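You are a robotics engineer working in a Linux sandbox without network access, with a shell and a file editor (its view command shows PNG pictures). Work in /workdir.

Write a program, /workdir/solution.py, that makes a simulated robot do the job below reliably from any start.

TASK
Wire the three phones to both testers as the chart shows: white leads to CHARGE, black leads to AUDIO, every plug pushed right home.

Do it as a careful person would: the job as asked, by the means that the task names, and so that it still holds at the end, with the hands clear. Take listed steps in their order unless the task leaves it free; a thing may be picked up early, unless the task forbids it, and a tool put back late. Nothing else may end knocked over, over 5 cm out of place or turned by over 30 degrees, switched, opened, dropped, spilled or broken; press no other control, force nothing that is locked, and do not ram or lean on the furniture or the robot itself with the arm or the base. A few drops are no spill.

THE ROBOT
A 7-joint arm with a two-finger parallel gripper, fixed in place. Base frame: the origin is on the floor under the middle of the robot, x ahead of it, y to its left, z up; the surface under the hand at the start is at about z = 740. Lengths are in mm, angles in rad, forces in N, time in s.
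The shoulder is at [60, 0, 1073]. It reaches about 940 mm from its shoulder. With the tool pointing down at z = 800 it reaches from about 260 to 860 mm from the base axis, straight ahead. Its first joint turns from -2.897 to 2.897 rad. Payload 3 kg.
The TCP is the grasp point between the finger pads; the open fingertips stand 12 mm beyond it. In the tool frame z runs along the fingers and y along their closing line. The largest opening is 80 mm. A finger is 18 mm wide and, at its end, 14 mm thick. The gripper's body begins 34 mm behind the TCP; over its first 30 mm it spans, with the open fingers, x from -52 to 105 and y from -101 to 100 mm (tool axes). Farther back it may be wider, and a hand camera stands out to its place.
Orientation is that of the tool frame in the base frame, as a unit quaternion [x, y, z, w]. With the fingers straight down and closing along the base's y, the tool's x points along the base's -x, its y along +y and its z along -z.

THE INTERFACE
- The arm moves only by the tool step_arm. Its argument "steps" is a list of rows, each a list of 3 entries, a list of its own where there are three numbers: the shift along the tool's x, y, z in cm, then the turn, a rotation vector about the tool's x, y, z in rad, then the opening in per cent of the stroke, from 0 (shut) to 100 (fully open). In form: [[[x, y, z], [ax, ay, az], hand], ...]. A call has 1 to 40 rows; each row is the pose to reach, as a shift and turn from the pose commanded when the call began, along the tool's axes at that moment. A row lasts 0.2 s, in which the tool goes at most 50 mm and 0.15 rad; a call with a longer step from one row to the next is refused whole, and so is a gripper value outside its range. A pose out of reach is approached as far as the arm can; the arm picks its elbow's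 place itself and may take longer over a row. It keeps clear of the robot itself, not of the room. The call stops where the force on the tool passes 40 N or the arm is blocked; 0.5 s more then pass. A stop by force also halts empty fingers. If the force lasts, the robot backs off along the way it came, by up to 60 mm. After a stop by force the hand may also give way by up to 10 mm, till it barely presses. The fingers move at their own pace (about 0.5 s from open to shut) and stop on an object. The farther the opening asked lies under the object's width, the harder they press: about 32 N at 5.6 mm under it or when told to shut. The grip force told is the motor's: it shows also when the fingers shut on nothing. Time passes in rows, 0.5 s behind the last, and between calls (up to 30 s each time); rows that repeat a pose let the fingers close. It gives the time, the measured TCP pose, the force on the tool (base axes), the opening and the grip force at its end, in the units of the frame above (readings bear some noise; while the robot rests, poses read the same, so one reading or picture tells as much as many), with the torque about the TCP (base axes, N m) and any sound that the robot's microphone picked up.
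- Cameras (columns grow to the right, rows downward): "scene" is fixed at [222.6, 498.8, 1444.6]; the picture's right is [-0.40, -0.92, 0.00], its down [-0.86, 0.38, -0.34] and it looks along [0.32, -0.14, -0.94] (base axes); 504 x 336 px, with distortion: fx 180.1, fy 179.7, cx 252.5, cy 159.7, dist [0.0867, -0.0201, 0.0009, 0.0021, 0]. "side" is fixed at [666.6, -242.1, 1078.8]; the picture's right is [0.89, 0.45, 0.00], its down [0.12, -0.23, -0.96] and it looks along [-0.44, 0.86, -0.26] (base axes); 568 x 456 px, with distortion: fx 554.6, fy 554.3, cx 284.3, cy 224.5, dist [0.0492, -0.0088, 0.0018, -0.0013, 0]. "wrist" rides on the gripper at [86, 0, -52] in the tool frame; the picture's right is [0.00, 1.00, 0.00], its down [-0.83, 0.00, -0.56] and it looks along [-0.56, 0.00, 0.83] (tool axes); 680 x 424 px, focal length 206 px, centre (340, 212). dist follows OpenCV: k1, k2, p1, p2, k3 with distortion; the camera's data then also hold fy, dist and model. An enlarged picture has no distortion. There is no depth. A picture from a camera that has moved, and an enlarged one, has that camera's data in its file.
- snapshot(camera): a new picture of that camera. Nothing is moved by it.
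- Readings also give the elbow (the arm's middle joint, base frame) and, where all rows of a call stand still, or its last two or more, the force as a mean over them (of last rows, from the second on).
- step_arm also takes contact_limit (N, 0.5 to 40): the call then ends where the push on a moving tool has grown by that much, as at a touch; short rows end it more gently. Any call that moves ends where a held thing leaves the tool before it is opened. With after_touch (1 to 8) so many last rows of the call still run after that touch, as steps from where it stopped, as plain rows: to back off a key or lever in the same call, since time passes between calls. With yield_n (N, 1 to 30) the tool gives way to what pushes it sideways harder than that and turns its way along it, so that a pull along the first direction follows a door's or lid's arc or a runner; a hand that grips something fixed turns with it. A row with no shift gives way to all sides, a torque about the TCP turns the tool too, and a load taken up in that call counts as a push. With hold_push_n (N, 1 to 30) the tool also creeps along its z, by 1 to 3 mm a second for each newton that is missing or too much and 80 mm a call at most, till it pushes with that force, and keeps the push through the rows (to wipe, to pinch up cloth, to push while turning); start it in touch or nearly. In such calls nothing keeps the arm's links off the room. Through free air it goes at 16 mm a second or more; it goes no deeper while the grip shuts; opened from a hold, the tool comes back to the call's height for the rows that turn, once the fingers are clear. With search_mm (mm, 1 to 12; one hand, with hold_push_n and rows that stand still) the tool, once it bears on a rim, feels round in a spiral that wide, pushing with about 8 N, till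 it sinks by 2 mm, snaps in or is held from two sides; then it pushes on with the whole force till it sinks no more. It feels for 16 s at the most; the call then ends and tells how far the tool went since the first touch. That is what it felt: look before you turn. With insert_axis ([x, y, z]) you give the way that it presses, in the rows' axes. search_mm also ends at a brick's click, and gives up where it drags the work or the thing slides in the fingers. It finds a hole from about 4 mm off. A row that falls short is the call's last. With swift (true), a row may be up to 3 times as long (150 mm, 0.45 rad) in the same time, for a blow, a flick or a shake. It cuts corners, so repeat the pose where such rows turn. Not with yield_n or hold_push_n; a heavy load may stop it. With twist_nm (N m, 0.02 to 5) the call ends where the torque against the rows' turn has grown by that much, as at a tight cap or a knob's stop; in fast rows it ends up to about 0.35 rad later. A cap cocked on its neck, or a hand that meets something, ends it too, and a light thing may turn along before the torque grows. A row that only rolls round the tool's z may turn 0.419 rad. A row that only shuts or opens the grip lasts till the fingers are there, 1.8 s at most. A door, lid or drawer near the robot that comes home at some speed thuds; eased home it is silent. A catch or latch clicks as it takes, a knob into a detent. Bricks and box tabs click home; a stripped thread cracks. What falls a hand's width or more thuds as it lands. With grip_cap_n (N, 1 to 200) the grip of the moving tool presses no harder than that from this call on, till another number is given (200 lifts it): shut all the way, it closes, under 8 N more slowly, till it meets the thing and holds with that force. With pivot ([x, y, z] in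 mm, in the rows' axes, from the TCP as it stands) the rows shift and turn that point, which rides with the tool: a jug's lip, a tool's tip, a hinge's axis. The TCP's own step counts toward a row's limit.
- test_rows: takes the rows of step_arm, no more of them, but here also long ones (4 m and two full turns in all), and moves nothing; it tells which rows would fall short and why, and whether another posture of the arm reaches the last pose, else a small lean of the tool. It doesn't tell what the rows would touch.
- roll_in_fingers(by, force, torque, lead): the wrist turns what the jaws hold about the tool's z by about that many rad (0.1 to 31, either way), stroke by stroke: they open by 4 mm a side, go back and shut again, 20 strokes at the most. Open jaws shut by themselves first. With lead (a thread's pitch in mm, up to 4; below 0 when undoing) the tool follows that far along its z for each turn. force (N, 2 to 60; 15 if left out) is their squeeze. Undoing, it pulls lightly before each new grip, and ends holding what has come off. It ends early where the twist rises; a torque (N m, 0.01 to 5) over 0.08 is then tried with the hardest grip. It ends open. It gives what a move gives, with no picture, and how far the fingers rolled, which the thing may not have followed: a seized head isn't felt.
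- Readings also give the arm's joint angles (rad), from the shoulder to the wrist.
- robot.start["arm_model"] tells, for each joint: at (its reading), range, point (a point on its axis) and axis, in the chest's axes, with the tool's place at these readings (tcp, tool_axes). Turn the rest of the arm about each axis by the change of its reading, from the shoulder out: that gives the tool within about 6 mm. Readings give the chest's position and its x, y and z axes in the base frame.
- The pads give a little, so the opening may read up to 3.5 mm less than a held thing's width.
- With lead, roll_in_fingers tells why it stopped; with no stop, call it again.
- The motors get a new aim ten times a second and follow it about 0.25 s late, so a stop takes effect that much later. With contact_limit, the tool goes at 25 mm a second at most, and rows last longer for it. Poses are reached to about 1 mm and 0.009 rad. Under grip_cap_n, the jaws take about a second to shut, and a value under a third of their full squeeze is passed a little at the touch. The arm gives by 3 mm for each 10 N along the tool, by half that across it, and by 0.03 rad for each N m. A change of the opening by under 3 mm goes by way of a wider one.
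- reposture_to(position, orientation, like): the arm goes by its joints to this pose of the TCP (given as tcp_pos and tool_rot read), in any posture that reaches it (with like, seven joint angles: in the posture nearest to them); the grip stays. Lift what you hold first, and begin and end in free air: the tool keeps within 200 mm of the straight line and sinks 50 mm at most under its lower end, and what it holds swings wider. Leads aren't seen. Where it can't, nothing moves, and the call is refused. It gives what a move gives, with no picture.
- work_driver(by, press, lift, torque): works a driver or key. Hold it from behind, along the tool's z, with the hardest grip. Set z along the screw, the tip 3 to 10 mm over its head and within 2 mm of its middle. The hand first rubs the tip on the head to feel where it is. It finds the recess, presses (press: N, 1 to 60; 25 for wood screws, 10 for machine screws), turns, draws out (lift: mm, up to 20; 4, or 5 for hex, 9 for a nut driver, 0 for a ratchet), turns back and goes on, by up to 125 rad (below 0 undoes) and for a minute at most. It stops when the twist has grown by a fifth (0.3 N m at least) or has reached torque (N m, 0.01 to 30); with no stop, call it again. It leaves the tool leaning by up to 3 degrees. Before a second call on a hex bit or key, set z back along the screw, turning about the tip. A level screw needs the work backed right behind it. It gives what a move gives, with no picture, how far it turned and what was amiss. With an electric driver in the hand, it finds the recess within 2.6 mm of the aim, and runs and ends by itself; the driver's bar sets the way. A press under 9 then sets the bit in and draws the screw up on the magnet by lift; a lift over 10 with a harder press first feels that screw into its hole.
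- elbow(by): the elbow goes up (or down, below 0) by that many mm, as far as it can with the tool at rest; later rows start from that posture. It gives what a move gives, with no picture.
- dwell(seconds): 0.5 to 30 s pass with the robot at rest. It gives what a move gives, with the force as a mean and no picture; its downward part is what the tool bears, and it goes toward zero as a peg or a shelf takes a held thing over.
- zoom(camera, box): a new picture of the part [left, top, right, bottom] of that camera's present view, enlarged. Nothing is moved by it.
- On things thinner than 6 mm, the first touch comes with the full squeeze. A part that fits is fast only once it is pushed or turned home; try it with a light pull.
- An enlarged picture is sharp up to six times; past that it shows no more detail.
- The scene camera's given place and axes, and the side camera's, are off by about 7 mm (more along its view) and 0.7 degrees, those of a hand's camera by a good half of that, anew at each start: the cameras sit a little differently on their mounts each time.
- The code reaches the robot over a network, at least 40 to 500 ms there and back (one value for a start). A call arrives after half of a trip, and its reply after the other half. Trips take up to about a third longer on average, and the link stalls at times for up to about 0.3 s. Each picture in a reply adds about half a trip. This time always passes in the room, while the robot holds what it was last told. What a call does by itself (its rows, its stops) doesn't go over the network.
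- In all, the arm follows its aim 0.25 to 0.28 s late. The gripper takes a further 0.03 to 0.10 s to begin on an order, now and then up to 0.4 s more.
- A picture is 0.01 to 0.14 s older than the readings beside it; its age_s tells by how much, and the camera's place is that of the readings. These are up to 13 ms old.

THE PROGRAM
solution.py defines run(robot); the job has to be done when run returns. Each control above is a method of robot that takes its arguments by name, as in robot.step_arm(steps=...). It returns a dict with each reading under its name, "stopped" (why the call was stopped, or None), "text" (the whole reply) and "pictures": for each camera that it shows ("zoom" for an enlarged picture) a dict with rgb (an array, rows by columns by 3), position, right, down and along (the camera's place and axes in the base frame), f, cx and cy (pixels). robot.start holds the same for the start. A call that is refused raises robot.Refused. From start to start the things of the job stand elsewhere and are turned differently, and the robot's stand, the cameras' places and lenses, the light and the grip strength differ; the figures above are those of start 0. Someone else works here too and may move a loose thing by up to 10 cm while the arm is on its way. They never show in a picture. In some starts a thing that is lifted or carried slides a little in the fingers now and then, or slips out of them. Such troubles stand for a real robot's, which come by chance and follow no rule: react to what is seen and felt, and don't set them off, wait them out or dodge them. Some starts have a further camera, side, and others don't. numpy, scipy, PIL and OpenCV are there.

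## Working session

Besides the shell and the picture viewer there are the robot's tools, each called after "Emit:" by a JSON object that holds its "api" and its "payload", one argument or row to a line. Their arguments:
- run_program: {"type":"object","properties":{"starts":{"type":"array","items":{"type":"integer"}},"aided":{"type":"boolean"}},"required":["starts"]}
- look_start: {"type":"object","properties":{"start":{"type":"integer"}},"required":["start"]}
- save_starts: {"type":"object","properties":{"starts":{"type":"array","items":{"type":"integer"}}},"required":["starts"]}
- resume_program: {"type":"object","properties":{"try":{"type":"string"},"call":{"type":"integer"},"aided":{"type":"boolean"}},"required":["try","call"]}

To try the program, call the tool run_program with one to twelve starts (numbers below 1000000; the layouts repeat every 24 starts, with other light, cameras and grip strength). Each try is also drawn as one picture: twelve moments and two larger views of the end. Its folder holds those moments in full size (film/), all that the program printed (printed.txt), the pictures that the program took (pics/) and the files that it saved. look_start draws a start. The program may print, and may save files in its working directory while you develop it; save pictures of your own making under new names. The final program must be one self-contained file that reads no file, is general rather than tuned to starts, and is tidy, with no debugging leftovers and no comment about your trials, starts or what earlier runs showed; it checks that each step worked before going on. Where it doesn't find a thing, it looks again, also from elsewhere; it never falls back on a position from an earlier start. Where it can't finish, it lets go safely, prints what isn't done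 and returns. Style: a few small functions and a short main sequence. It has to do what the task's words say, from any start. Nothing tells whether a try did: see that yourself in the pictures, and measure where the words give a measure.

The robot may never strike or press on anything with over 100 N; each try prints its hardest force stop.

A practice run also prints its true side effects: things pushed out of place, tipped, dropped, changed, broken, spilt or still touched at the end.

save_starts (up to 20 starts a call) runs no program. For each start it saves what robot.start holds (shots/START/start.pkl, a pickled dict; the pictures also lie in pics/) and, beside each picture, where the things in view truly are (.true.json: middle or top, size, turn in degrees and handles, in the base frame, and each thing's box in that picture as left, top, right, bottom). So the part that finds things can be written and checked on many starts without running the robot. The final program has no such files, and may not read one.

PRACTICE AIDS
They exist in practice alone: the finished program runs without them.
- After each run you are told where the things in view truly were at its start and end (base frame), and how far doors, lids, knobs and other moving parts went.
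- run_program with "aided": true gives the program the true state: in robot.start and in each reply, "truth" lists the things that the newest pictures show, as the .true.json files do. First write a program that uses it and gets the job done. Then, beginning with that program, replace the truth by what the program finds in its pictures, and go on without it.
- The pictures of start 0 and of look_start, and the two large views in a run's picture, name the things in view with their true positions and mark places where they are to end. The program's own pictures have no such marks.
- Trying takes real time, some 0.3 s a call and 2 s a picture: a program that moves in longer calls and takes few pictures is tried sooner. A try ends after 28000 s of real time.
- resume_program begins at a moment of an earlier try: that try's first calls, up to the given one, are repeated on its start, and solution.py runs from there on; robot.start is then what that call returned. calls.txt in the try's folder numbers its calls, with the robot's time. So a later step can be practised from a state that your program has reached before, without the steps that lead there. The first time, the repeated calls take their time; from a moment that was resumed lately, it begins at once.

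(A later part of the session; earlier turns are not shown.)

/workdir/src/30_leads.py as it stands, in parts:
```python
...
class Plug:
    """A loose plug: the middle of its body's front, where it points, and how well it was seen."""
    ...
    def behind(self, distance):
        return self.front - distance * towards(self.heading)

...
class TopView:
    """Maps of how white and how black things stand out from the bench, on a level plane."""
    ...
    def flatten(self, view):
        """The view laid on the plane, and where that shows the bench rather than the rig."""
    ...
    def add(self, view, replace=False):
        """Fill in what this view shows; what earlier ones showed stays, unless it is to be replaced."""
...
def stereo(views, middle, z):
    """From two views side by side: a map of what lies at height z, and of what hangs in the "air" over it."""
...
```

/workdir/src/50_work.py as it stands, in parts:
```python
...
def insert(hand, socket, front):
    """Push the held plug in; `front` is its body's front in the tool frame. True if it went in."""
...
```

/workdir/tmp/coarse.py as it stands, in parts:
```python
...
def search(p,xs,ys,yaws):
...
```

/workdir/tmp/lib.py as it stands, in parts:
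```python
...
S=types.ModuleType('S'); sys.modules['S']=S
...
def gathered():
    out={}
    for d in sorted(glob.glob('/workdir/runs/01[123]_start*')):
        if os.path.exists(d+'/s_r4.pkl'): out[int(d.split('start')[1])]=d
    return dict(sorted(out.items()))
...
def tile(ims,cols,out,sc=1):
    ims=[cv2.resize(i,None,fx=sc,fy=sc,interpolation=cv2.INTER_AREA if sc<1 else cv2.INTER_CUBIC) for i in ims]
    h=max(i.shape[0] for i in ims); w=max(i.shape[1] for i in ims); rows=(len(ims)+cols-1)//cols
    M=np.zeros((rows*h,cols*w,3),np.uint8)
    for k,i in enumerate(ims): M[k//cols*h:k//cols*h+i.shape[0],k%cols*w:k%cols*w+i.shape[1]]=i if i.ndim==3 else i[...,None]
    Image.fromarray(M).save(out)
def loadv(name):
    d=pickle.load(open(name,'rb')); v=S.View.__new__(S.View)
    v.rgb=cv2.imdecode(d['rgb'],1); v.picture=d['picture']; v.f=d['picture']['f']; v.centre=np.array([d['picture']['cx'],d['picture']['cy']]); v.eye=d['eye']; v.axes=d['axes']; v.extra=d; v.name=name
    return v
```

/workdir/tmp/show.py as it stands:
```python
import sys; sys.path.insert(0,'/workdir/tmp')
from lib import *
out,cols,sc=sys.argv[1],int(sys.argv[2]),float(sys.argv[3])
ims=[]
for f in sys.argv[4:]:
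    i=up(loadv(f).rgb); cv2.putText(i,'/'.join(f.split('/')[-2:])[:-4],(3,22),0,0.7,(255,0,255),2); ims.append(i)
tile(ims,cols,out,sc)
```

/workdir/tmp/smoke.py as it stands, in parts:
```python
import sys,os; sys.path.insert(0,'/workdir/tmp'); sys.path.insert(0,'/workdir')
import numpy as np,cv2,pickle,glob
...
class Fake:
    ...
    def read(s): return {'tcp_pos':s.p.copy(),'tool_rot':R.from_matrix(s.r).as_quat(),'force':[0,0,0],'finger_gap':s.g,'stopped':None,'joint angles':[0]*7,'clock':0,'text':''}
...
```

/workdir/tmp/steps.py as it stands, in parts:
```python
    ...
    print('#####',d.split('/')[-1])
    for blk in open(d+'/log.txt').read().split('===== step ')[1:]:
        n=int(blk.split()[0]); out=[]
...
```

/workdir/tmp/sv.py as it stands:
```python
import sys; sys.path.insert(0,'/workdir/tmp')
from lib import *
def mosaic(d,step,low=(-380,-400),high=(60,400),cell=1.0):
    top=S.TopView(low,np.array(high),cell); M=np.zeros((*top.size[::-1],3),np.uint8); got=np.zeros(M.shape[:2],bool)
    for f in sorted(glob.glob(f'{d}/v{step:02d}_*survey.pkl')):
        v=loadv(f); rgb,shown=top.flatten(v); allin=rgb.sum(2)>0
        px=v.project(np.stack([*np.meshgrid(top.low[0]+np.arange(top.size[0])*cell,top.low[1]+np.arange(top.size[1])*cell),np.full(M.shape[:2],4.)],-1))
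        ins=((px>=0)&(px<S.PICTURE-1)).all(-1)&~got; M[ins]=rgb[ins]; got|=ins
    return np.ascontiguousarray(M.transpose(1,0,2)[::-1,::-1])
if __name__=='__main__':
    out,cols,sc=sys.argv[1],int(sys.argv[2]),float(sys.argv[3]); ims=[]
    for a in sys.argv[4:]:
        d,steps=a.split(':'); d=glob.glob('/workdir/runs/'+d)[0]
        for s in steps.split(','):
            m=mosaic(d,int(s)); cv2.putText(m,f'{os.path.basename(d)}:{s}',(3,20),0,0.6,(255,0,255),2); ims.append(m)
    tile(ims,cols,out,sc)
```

```bash
cd /workdir && python tmp/steps.py 016_start{7,8,9,10,11,12} | grep -vE '^[0-9]+ \S+ x[0-9]+ in $'
```

```text
##### 016_start7
3 w(-67,168,-25|94)>[w198] x69 c16 in 
4 s(-86,129,-25|99)>[s-83] x86 c1 in 
5 w(-34,60,-13|97)>[w166] x82 c2 SEARCH STOP in 
8 w(-32,294,39|93)>[w230] x84 ASIDE w25  
9 w(-98,327,63|95)>[w230] x88 SEARCH STOP in 
10 j(-30,-144,33|79)>[j-110] x79 ASIDE w16 c23 HIGH 
12 j(-54,-186,-4|83)>[j-166] x87 ASIDE w3 e[-6, 0]  
13 j(-74,-221,-17|87)>[j-166] x75 e[-6, 0]  in 
14 j(45,-325,15|92)>[j-198] x90 ASIDE w16  
15 j(21,-284,20|97)>[j-198] x93 ASIDE w12  
17 j(-129,-112,106|55)>[j62] x43@z9.5 ASIDE w16 e[-6, -6] c2 STOP !the arm fell short (stopped in row 10 
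18 j(-120,-163,110|61)>[j62] x65 ASIDE w8  
19 j(-157,-163,125|68)>[j62] x64 ASIDE w8  
20 j(-125,-145,115|66)>[j62] x60 ASIDE w8  
21 j(-156,-159,127|68)>[j62] x62 ASIDE w16  
22 j(-122,-140,104|61)>[j62] x62 !the plug did not go in 
##### 016_start8
3 s(-84,215,-10|100)>[s-83] x91 c15 in 
7 w(-104,74,29|92)>[w230] x89 c168 !the fingers came down on something 
8 s(-104,46,22|100)>[s3] x97 c121 !the fingers came down on something 
9 w(-104,75,31|92)>[w230] x85 c164 !the fingers came down on something 
10 s(-104,46,22|100)>[s3] x98 ASIDE w3 c3 
12 w(-101,76,24|79)>[w230] x75 ASIDE w20 c18 STOP !the fingers shut to 1.5 mm 
13 w(-104,96,30|96)>[w230] x82 c154 HIGH 
14 w(-77,46,9|95)>[w230] x91 ASIDE w32 c1 STOP 
15 w(-66,31,15|92)>[w230] x62 
16 j(21,-281,-14|97)>[j-198] x67 ASIDE w11  
17 EXTRA w(-66,31,15|94)>[w230] x62 (7 seats)
18 EXTRA w(-67,30,11|82)>[w230] x64@z9.5 (7 seats)
19 w(-66,30,14|89)>[w230] x62 (7 seats)
20 EXTRA w(-66,31,15|96)>[w230] x62 (7 seats)
22 EXTRA w(-66,30,15|69)>[w230] x53 (8 seats)
##### 016_start9
3 j(-152,-203,-6|84)>[j-198] x91 STOP in 
4 j(-144,-154,-10|61)>[j62] x62 ASIDE w16 c2 
5 j(-142,-155,26|82)>[j62] x89 e[-18, 12]  HIGH 
6 j(-113,-173,24|69)>[j62] x77 e[0, -18] c11 HIGH 
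7 j(-85,-189,13|83)>[j62] x88 e[-6, -6]  in 
10 s(-76,25,58|99)>[s3] x77 ASIDE w16 e[18, -6]  
11 STOP STOP STOP !the arm fell short (stopped in row 2 
13 !the arm fell short (None) 
14 EXTRA [j62]None [j-24]None [j-198]None w(-88,75,26|98)>[w230] x61 ASIDE w3 e[-6, 0]  !the fingers shut to 0.0 mm (7 seats)
15 w(-96,130,-14|77)>[w166] x59 e[-12, 0] c18 SEARCH STOP in 
16 w(-84,90,43|96)>[w230] x83 ASIDE w3 c1 
17 w(-35,-73,-19|97)>[w230] x82 ASIDE w3 e[-12, -12] c1 !the fingers shut to 0.0 mm 
18 w(-27,-70,-10|98)>[w230] x91 e[0, -6] c9 HIGH 
19 w(-72,-14,15|77)>[w230] x56 
20 w(9,319,-4|53)>[w230] x64 ASIDE w20  
21 w(-39,312,-25|50)>[w230] x66 
##### 016_start10
1 j(-84,-49,7|93)>[j-230] x91 STOP in 
3 w(-43,181,14|97)>[w230] x88 c6 in 
4 s(-35,138,13|99)>[s3] x98 HIGH 
5 s(-92,191,43|97)>[s3] x84 SEARCH STOP in 
7 j(-84,-179,4|91)>[j-166] x93 e[0, 6]  in 
8 w(-108,142,9|97)>[w198] x84 c11 in 
9 s(-108,100,9|98)>[s-83] x95 c81 HIGH 
10 s(-119,129,14|98)>[s-83] x92 c1 in 
11 w(-39,86,0|95)>[w166] x85 c6 SEARCH STOP in 
14 j(-49,-263,-47|66)>[j62] x70 ASIDE w16 e[0, -6]  
15 j(-111,-318,-77|62)>[j62] x61 in (13 seats)
##### 016_start11
1 w(-87,61,-8|97)>[w230] x59 
2 EXTRA w(-89,62,-8|93)>[w230] x60 
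5 w(-88,61,-8|97)>[w230] x59@z9.5 
7 w(-80,173,-19|96)>[w166] x63 
8 EXTRA w(-80,174,-19|88)>[w166] x64 
9 w(-80,174,-17|91)>[w166] x65@z9.5 
12 w(-89,61,-8|98)>[w198] x77 e[0, -12] c2 in 
13 w(-36,182,-19|97)>[w166] x66 
14 EXTRA s(-95,17,-28|98)>[s-83] x63 in (7 seats)
15 w(-24,187,-8|93)>[w166] x66@z9.5 
16 w(11,330,18|86)>[w230] x84 
17 EXTRA w(-24,186,-8|80)>[w166] x61 (7 seats)
18 w(11,329,20|86)>[w230] x71 
19 EXTRA w(-24,186,-8|80)>[w166] x62 (7 seats)
20 w(11,330,18|86)>[w230] x71 
21 EXTRA w(-23,186,-8|81)>[w166] x65 (7 seats)
22 w(11,330,18|89)>[w230] x76 
##### 016_start12
4 w(-35,65,-14|98)>[w230] x65 c12 in 
5 j(-62,-222,15|86)>[j-198] x99 in [j-198]None 
8 w(-37,144,-21|99)>[w198] x62 
9 !no lead was found for the open links 
10 [j-198]None w(-37,143,-19|84)>[w166] x63 c6 SEARCH STOP in (8 seats)
11 s(-28,97,-25|93)>[s89] x71 ASIDE w16  
12 s(-90,60,-42|99)>[s89] x81 e[6, 6]  in 
13 w(-77,148,11|92)>[w198] x67 ASIDE w32  
14 w(15,335,35|89)>[w198] x57@z9.5 
15 s(-78,230,26|68)>[s-83] x43 ASIDE w21 e[6, 18] c4 
16 s(-61,183,-6|84)>[s-83] x78 e[0, 6] c8 SEARCH STOP in 
17 EXTRA [w230]None [w166]1.5 PUSH [j-198]None w(-81,176,80|79)>[w198] x63 ASIDE w32 e[-12, 12] c18 HIGH (11 seats)
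18 w(-60,216,84|95)>[w230] x82 !the plug cannot be reached 
19 w(-60,217,84|93)>[w230] x81 !the plug cannot be reached 
20 w(-60,216,84|95)>[w230] x82 !the plug cannot be reached 
21 w(-60,216,86|92)>[w230] x87 !the plug cannot be reached 
22 w(-60,216,84|95)>[w230] x81 !the plug cannot be reached 
```

```bash
cd /workdir && cat > tmp/near.py <<'E'
import sys; sys.path.insert(0,'/workdir/tmp')
from lib import *
import re
def case(d,step):
    blk=open(d+'/log.txt').read().split(f'===== step {step} ')[1].split('=====')[0]
    m=re.search(r'\*\* move (\w)\((\S+),(\S+),(\S+)\|',blk)
    if not m: return None
    plug=S.Plug({'w':'wide','s':'slim','j':'jack'}[m[1]],np.array([float(m[2]),float(m[3])]),np.radians(float(m[4])))
    views=[loadv(f) for f in sorted(glob.glob(f'{d}/v{step:02d}_*hover.pkl'))]
    return plug,views,blk
def rig(im): return np.ascontiguousarray(np.swapaxes(im,0,1)[::-1,::-1])
if __name__=='__main__':
    ims=[]
    for a in sys.argv[2:]:
        d,st=a.split(':'); d=glob.glob('/workdir/runs/'+d)[0]
        plug,views,blk=case(d,int(st)); mid=plug.behind(45)
        near=S.stereo(views,mid,3.5)
        c=lambda im: rig(im)[40:330,95:385]
        for v in views:
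            t=S.TopView(mid-120,mid+120,0.5,3.5); ims.append(c(t.flatten(v)[0]))
        t.add(v); ims.append(c(np.uint8(255*np.dstack([t.maps['white'],t.maps['black'],1-t.maps['seen']]))))
        ims.append(c(np.uint8(255*np.dstack([near.maps['white'],near.maps['black'],near.maps['air']]))))
        cv2.putText(ims[-1],a,(3,15),0,0.5,(255,255,255),1)
    tile(ims,4,sys.argv[1],1.0)
E
python tmp/near.py tmp/a.png 016_start1:1 016_start1:11 016_start4:8 016_start1:21 016_start1:14
```

```text
(no output)
```

View /workdir/tmp/a.png

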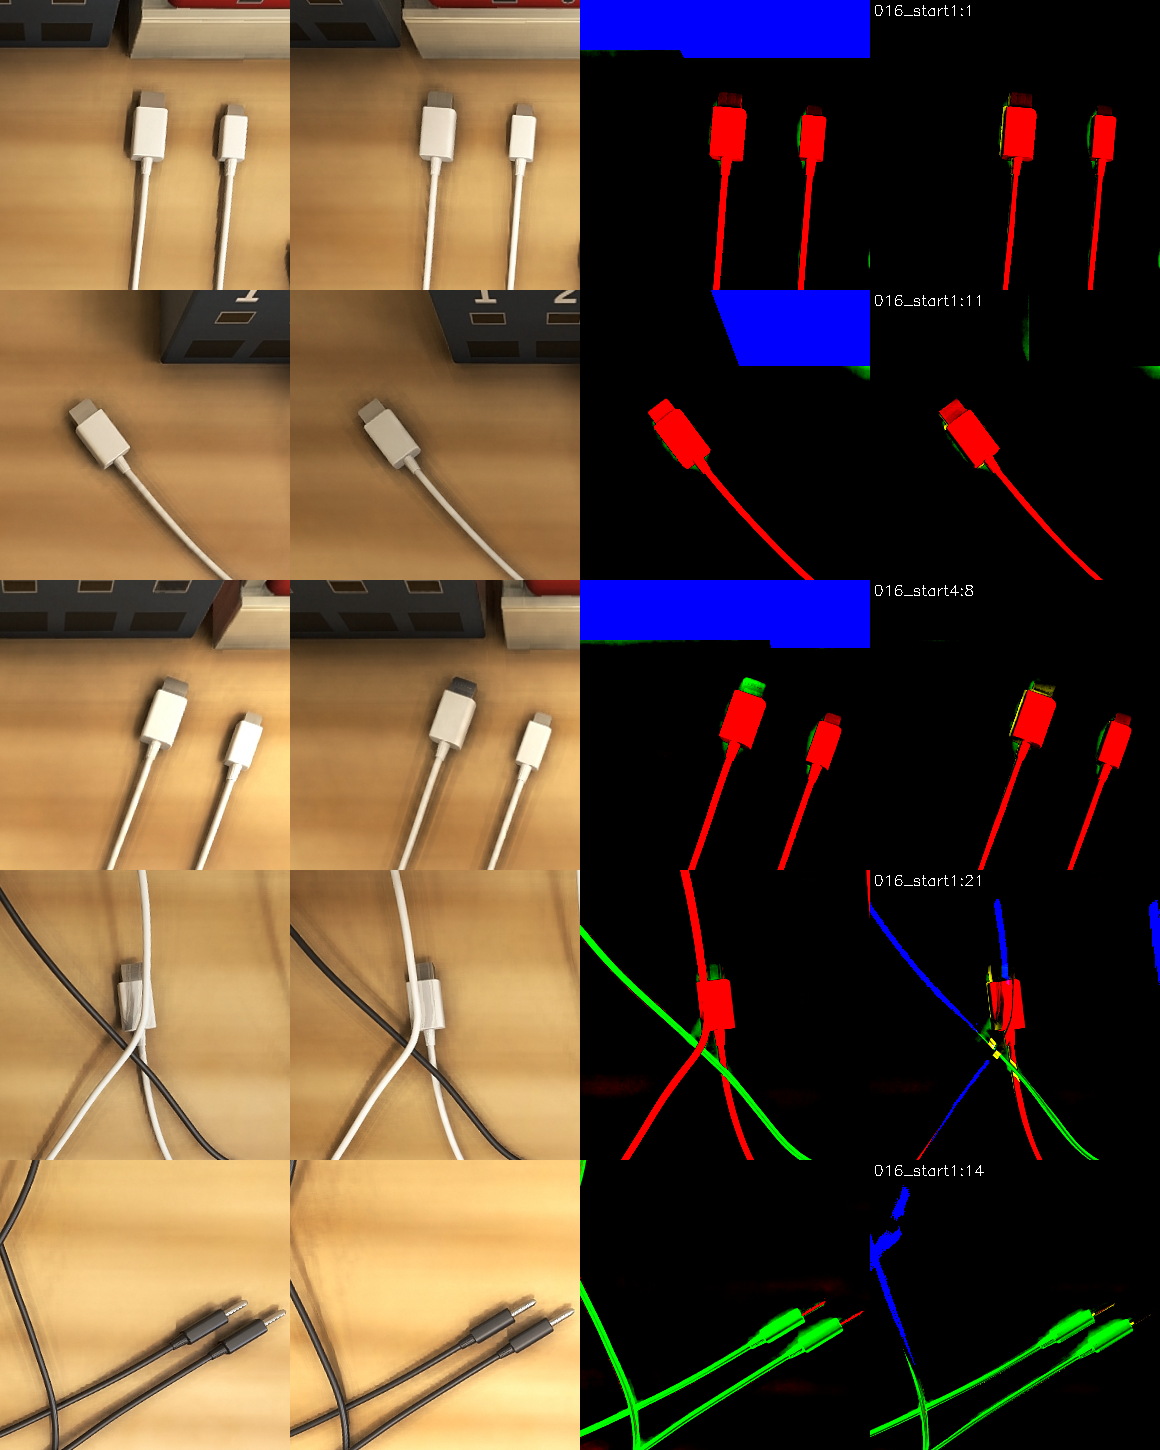

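```bash
cd /workdir && f(){ awk "/===== step $2 /,/===== step $(($2+1)) /" runs/016_start$1/log.txt | cut -c1-${3:-175} | sed 's/ J \[[^]]*\]//'; }; f 6 19 230| tail -n +4; f 9 10 | tail -n +4; f 9 11 220 | head -12; f 7 17 220| tail -n +6; f 1 4 330 | tail -n +7
```

```text
418 t720 step_a n16  pos [-105.1 -270.3  246.4] h0 F [ 0.2 -0.8  0.2] gap 0.0  
** survey 4.9s w(-56,54,15|74) s(-55,11,3|88) j(-50,-165,7|99) j(-59,-124,9|87) 
** leads 1.1s w(-56,54,15|74)~s(-55,11,3|88) j(-50,-165,7|99)~j(-59,-124,9|87)
** move w(-56,54,15|74) -> [w230]
420 t726 step_a n12  pos [-29.8  91.9 131.9] h-0 F [0.7 0.4 0.2] gap 0.0  
422 t728 step_a n5  pos [-29.8  -8.5 132. ] h-0 F [-0.2 -0.7 -0. ] gap 0.0  
** exact 0.4s w(-57,52,15|67) [-56.6  52.3] z 3.5  TRUE wide front [-57.5  53.4] z2.7 h14 tilt90
** hold 1.2s SQUARE [-71.  49.  13.] h15 lean 0.1 w16.0 entry [6. 0.] clutter 6
424 t733 step_a n8  pos [-65.4  48.4  25.6] h15 F [ 0.4  0.1 -0.3] gap 23.2  
425 t734 step_a n3  pos [-71.2  48.2  25.5] h14 F [-0.3  0.1 -0.4] gap 23.2  
426 t736 step_a n7 contact=3 pos [-70.7  48.9  11.8] h14 F [ 0.8  0.4 -0.4] gap 23.2 touch 
427 t738 step_a n5  pos [-71.1  47.9  12.2] h15 F [ 0.1 -0.1  0.2] gap 14.8  
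** gripped True gap 14.8 above -0.9  TRUE wide front [-58.3  51.4] z2.7 h15 tilt92
429 t742 step_a n8  pos [-65.   47.7  79.9] h15 F [ 0.7 -0.1 -1. ] gap 14.8  
430 t745 step_a n16  pos [-65.2 137.   69.7] h3 F [ 1.2 -8.  -2. ] gap 14.8 STOP stopped in row 9: the force on the tool passed its limit at 56 N (the readings are from after the stop); the c
!! plug_in: the arm fell short (stopped in row 9: the force on the tool passed its limit at 56 N (the readings are from after the stop); the commanded pose is now the measured one)
PRINT Trying again: the arm fell short (stopped in row 9: the force on the tool passed its limit at 56 N (the readings are from after the stop); the commanded pose is now the measured one)
431 t747 step_a n3  pos [-65.  135.6  69.7] h3 F [ 0.4 -3.  -0.5] gap 19.1  
432 t748 step_a n2  pos [-65.5 137.4  85.1] h3 F [-0.1 -4.5 -0.6] gap 19.3  
433 t750 step_a n1  pos [-65.5 138.5 100. ] h3 F [ 0.1 -1.  -1.5] gap 35.7  
===== step 20 call 433 seated [w166] [s89] [s-83] [j62] [j-24] [j-230] y 0
** leads 1.1s w(-96,62,15|99)~s(-76,25,58|99) w(-96,132,-13|97)~s(-105,90,-13|97) w(9,321,-6|95)~s(3,278,-6|97)
** move s(-76,25,58|99) -> [s3]
261 t369 step_a n6  pos [-26.1  37.2 130.6] h0 F [ 0.7  0.2 -0.4] gap 0.1  
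263 t371 step_a n5  pos [-26.  -63.4 133.4] h0 F [-0.3 -0.6  0.2] gap 0.1  
** exact 0.4s s(-77,24,57|77) [-77.1  24.3] z 3.5  TRUE slim front [-76.8  24.4] z4.8 h58 tilt81
** hold 1.0s aside [-86.  11.  14.] h45 lean 0.2 w15.9 entry [18. -6.] clutter 0
265 t375 step_a n11  pos [-68.8   6.   26.8] h45 F [-0.   0.1 -0.6] gap 23.1  
266 t377 step_a n5  pos [-85.6  11.5  26.9] h45 F [ 0.1 -0.2 -0.1] gap 23.1  
267 t379 step_a n7 contact=3 pos [-85.4  11.3  13.7] h45 F [ 0.3 -0.1  0.8] gap 23.1 touch 
268 t380 step_a n5  pos [-85.4  11.3  13.7] h45 F [0.3 0.1 0.1] gap 11.1  
** gripped True gap 11.1 above -0.1  TRUE slim front [-72.6  23.4] z4.8 h44 tilt84
** set_aside s(-77,24,57|77)
270 t383 step_a n8  pos [-135.4   11.5   22.1] h61 F [ 1.7 -0.1  0.8] gap 11.1  
271 t385 step_a n5 contact=3 pos [-135.4   11.4   15.1] h61 F [ 0.6 -0.2 -0.4] gap 11.1  
** put down 0.7s [-135.   11.   15.]
272 t386 step_a n3  pos [-135.4   11.4   15. ] h61 F [0.5 0.  0.2] gap 15.0  
273 t387 step_a n2  pos [-136.4   11.5   30.5] h61 F [-0.8  0.2  0.2] gap 15.0  
274 t389 step_a n4  pos [-132.8   10.8   99.6] h61 F [ 8.6  0.4 -4.1] gap 34.0  
===== step 11 call 274 seated [j62] [j-24] [j-110] [j-166] [j-198] [j-230] y 0
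===== step 11 call 274 seated [j62] [j-24] [j-110] [j-166] [j-198] [j-230] y 0
275 t392 step_a n11  pos [-122.4   -0.3  182.2] h12 F [  8.1   0.5 -10.2] gap 0.0 STOP stopped in row 9: the force on the tool passed its limit at 55 N (the readings are from after 
276 t393 step_a n1  pos [-118.9   -0.6  192.4] h12 F [ 18.2   0.6 -24.5] gap 0.0  
277 t394 repost n0 like=[1.  0.2 0.  2.2 0.  0.8 0.2] pos [-120.2   -3.3  190.6] h6 F [ 15.8   2.7 -19.9] gap 0.0 STOP the force on the tool passed its limit at 49 N (the readings a
278 t395 step_a n4  pos [-122.7   -7.2  202.7] h3 F [ 4.  -9.6 -4.7] gap 0.0 STOP stopped in row 2: the force on the tool passed its limit at 48 N (the readings are from after the s
   TEXT heard: pop | stops so far: 4, the hardest at 55 N | stopped in row 2: the force on the tool passed its limit at 48 N (the readings are from after the stop); the commanded pose is now the measured one
!! survey: the arm fell short (stopped in row 2: the force on the tool passed its limit at 48 N (the readings are from after the stop); the commanded pose is now the measured one)
PRINT Trying again: the arm fell short (stopped in row 2: the force on the tool passed its limit at 48 N (the readings are from after the stop); the commanded pose is now the measured one)
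279 t397 step_a n3  pos [-121.6  -11.2  200.2] h3 F [ 2.5 -4.9 -3.9] gap 3.3  
280 t398 step_a n2  pos [-122.4   -9.5  214.3] h3 F [  7.1 -13.2 -11. ] gap 2.7  
281 t401 step_a n1  pos [-120.7  -19.8  209.6] h3 F [  5.6 -10.3  -8.6] gap 34.2  
===== step 12 call 281 seated [j62] [j-24] [j-110] [j-166] [j-198] [j-230] y -90
444 t764 step_a n7  pos [ -45.3 -104.7  132.4] h-0 F [ 0.5 -0.1 -0.4] gap 0.0  
446 t766 step_a n5  pos [ -46.3 -205.3  133. ] h-0 F [ 0.4 -0.4  0.2] gap 0.0  
** exact 1.7s j(-129,-116,108|43) [-128.9 -116.2] z 9.5 
** hold 2.0s aside [-125. -129.   18.] h85 lean 0.0 w16.3 entry [-6. -6.] clutter 2
448 t774 step_a n16  pos [-129.6 -135.5   32. ] h85 F [ 0.1 -0.  -0.4] gap 23.1  
449 t776 step_a n4  pos [-123.6 -129.3   31.9] h85 F [-0.3 -0.  -0.2] gap 23.1  
450 t777 step_a n3  pos [-124.8 -129.3   31.1] h85 F [ 0.2  0.1 -0. ] gap 23.1  
451 t779 step_a n7 contact=3 pos [-124.4 -130.    16.7] h85 F [-0.3 -0.7  0.4] gap 23.1  
452 t782 step_a n5  pos [-124.6 -130.    16.7] h85 F [ 0.3 -0.2  0.1] gap 6.9  
** gripped True gap 6.9 above -1.8 
** set_aside j(-129,-116,108|43)
454 t785 step_a n17  pos [ -95.  -198.9   24.3] h64 F [ 1.6 -0.6  2.4] gap 6.9 STOP stopped in row 10: the force on the tool passed its limit at 40 N (the readings are from after th
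!! set_aside: the arm fell short (stopped in row 10: the force on the tool passed its limit at 40 N (the readings are from after the stop); the commanded pose is now the measured one)
PRINT Trying again: the arm fell short (stopped in row 10: the force on the tool passed its limit at 40 N (the readings are from after the stop); the commanded pose is now the measured one)
455 t787 step_a n3  pos [ -96.5 -198.    21.5] h64 F [-0.3  0.2 -0.3] gap 10.8  
456 t788 step_a n2  pos [ -96.  -197.2   38. ] h64 F [-0.5  0.1 -0.2] gap 10.7  
457 t790 step_a n3  pos [ -96.  -198.3   98.1] h64 F [-0.1 -0.4 -0.5] gap 34.7  
===== step 18 call 457 seated [w230] [w198] [w166] [s89] [s3] [s-83] [j-24] [j-110] [j-166] [j-198] [j-230] y 0
101 t154 step_a n5  pos [-47.8  74.9 150.2] h-0 F [ 0.  -0.3  0. ] gap 0.0  
** exact 0.4s w(-32,122,-5|64) [-32.3 122.5] z 3.5  TRUE wide front [-31.8 123.5] z3.9 h-4 tilt90
** hold 1.5s SQUARE [-46. 124.  12.] h-5 lean 0.0 w16.0 entry [0. 0.] clutter 7
103 t158 step_a n7  pos [-46.2 123.9  25.9] h-5 F [ 0.4 -0.2 -0.8] gap 22.8  
104 t160 step_a n7 contact=3 pos [-45.7 124.   12.3] h-5 F [0.  0.3 0.4] gap 22.8 touch 
105 t162 step_a n5  pos [-45.7 124.   12.5] h-5 F [-0.2  0.1  0.6] gap 14.6  
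** gripped True gap 14.6 above -0.0  TRUE wide front [-32.5 122.8] z3.9 h-4 tilt90
107 t164 step_a n8  pos [-44.3 124.7  80.2] h-5 F [-0.3  1.  -1. ] gap 14.6  
108 t166 step_a n9  pos [-35.1 166.   42.9] h-0 F [ 0.   0.5 -0.5] gap 14.6  
109 t168 step_a n3  pos [-25.3 165.7  43.2] h-0 F [-0.1 -0.2  0. ] gap 14.6  
110 t169 step_a n3  pos [-26.3 166.5  43.5] h0 F [ 0.3  0.  -0.1] gap 14.6  
** ready: [w166] front at [-12.8   0.5   0. ]  TRUE wide front [-12.6 166. ] z34.9 h-0 tilt90
112 t170 step_a n8 contact=5 pos [-21.4 166.8  43.5] h0 F [-0.8 -0.4 -0.6] gap 14.6 touch 
113 t171 step_a n1  pos [-22.3 167.7  42.3] h0 F [-0.1 -0.3 -0.3] gap 14.6  
114 t175 step_a n4 hold_pu=10 search_=4 insert_=[-1. -0.  0.] pos [-15.8 165.9  43.6] h0 F [-6.8 -0.6  1.2] gap 14.6 STOP stopped in row 4: it sank and bears again, or is held from two sides; the commanded pose is now the measured one 
   TEXT mean force: [-4.36, -5.19, 1.21] | the tool went since the first touch: [5.5, 2.4, 1.5] | stopped in row 4: it sank and bears again, or is held from two sides; the commanded pose is now the measured one
115 t176 step_a n7 contact=9.2 pos [-14.9 165.7  43.4] h0 F [ 3.3  1.  -0.8] gap 14.6 touch 
116 t177 step_a n1  pos [-14.9 165.7  43.4] h0 F [ 2.7  1.1 -0.3] gap 14.6  
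** pushed True [-1.4 -0.2 -0.1]
117 t179 step_a n3  pos [-15.8 166.4  43.1] h0 F [ 0.5  0.  -0.1] gap 18.7  
118 t180 step_a n2  pos [-16.  165.4  59.5] h0 F [ 1. -0.  0.] gap 18.7  
119 t181 step_a n3  pos [-14.7 165.4 101.2] h0 F [-0.2 -0.8  0.1] gap 34.9  
120 t182 step_a n4  pos [  8.8 165.3 152.8] h0 F [ 0.  -0.2  0.6] gap 0.0  
** seat [w166] 2.0  TRUE wide front [ -1.3 166. ] z34.9 h-0 tilt90
** push again [w166] 2.0
122 t184 step_a n6  pos [-38.5 164.2  53.8] h0 F [-0.2 -0.1 -0.2] gap 14.2  
123 t185 step_a n3  pos [-36.6 166.4  55.8] h-0 F [-0.  -0.1  0.1] gap 14.2  
124 t187 step_a n7 contact=3 pos [-36.4 167.2  45.5] h-0 F [ 0.4 -0.1 -0.1] gap 14.2  
125 t189 step_a n5  pos [-36.4 167.   45.5] h-0 F [-0.5 -0.8  0. ] gap 2.9  
126 t191 step_a n8 contact=15.5 pos [-34.4 166.9  44.7] h-1 F [-1.1 -1.3  0.2] gap 2.9 touch 
   TEXT heard: snap | stopped in row 7: the force on the tool changed by as much as was asked; the commanded pose now lies on the row's line, as far along as the tool got
127 t192 step_a n1  pos [-34.4 166.9  44.7] h-0 F [-1.4 -2.5 -0.4] gap 3.5  
128 t193 step_a n3  pos [-33.7 167.4  45.3] h-0 F [-0.2 -0.4 -0.1] gap 8.5  
129 t194 step_a n2  pos [-33.7 167.4  61.3] h-0 F [ 0.1 -0.6 -0.1] gap 8.5  
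130 t196 step_a n3  pos [-33.7 167.4 102.9] h-0 F [-0.6  0.4 -0.4] gap 35.3  
131 t197 step_a n4  pos [  7.2 167.4 154.4] h-0 F [ 0.1 -0.   0.4] gap 0.1  
** seat [w166] 0.1  TRUE wide front [  0.8 166.5] z34.9 h-1 tilt91
===== step 5 call 132 seated [w166] [j-110] [j-166] y 0
```

```bash
cd /workdir && python tmp/sv.py tmp/a.png 2 0.85 016_start6:19,21 016_start9:10,12 016_start7:16,17 016_start12:13,18 016_start8:7 016_start4:21
```

```text
(no output)
```

View /workdir/tmp/a.png

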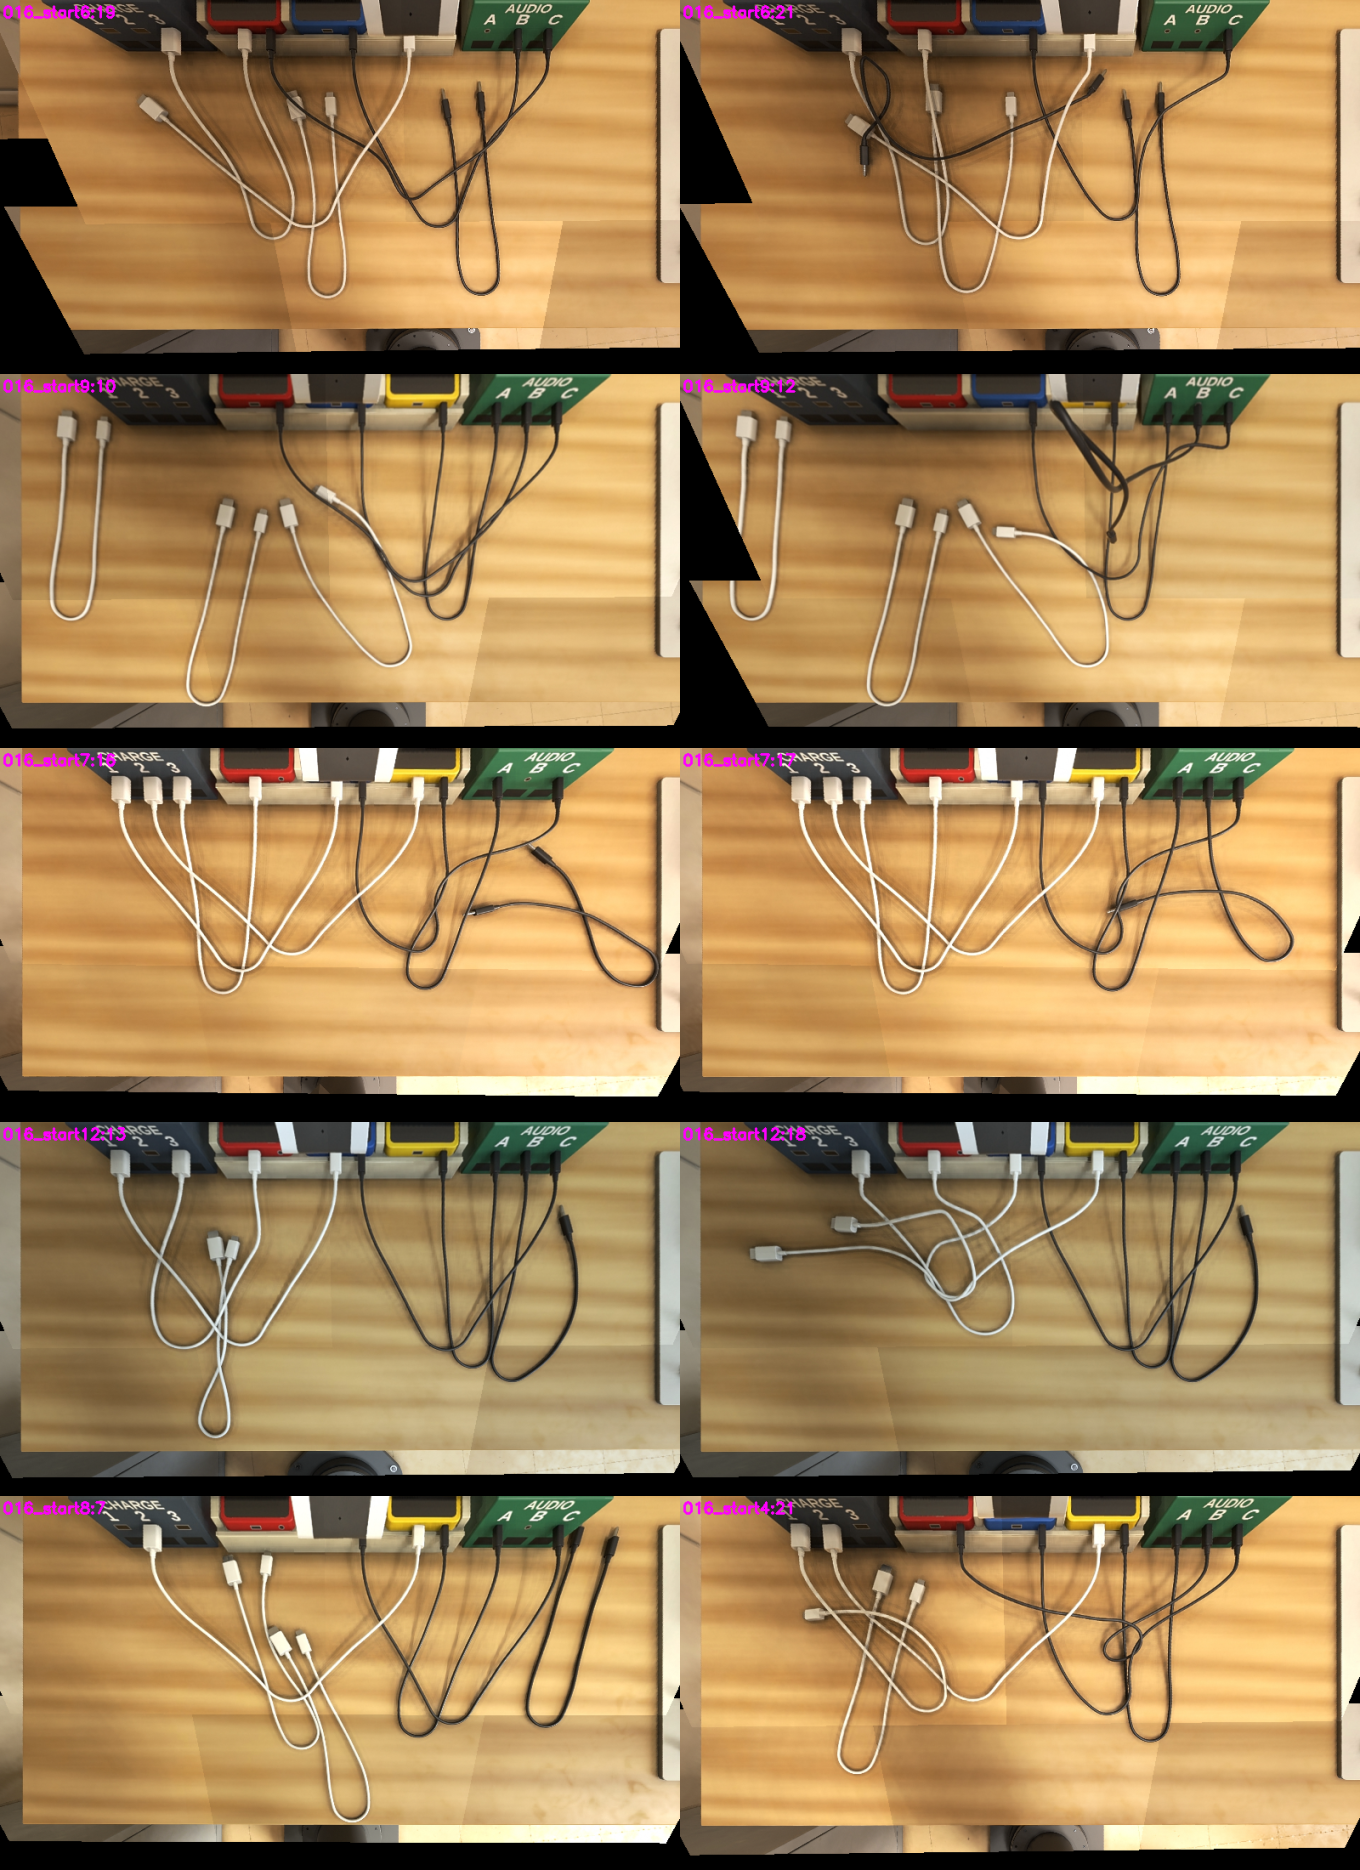

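```bash
cd /workdir && python tmp/show.py tmp/a.png 3 0.62 runs/016_start6/v19_*{hover,grip}* runs/016_start9/v10_*{hover,grip}* runs/016_start9/v1[45]_*grip* runs/016_start9/v15_*held*; python tmp/sv.py tmp/b.png 2 0.8 016_start12:14,15,16,17; grep -ho "heard: [a-z ,]*" runs/016*/log.txt | sort | uniq -c; grep -c "pushed True" runs/016*/log.txt | cut -d: -f2 | paste -sd+ | bc;  grep -B1 -h "heard: pop" runs/016*/log.txt | grep -v TEXT | cut -c1-110
```

```text
      1 heard: pop
      3 heard: pop 
      1 heard: pop, thud 
      6 heard: snap
    107 heard: snap 
361 t605 step_a n4  pos [-112.5  253.9   99.7] h76 F [-0.7  0.   0.3] gap 35.1 J [ 0.9  0.7  0.3  1.7 -0.1  0.
--
434 t751 step_a n8  pos [-96.7  62.4 155.3] h2 F [-0.8 -0.3  0.8] gap 1.0 J [ 0.9  0.5  0.3  1.8 -0.1  0.9  0.
--
445 t765 step_a n7  pos [-97.6 161.8 218.7] h-1 F [-0.9  0.8  0.1] gap 0.2 J [ 1.3  0.5  0.   1.7 -0.1  0.9  0
--
278 t395 step_a n4  pos [-122.7   -7.2  202.7] h3 F [ 4.  -9.6 -4.7] gap 0.0 J [ 0.7  0.3  0.4  2.1 -0.1  1.  
--
316 t448 step_a n3  pos [-132.5    9.9  239.1] h0 F [ 1.6 -3.3 -3.4] gap 0.0 J [0.9 0.2 0.2 2.  0.1 1.2 0.3]  bash: bc: command not found
```

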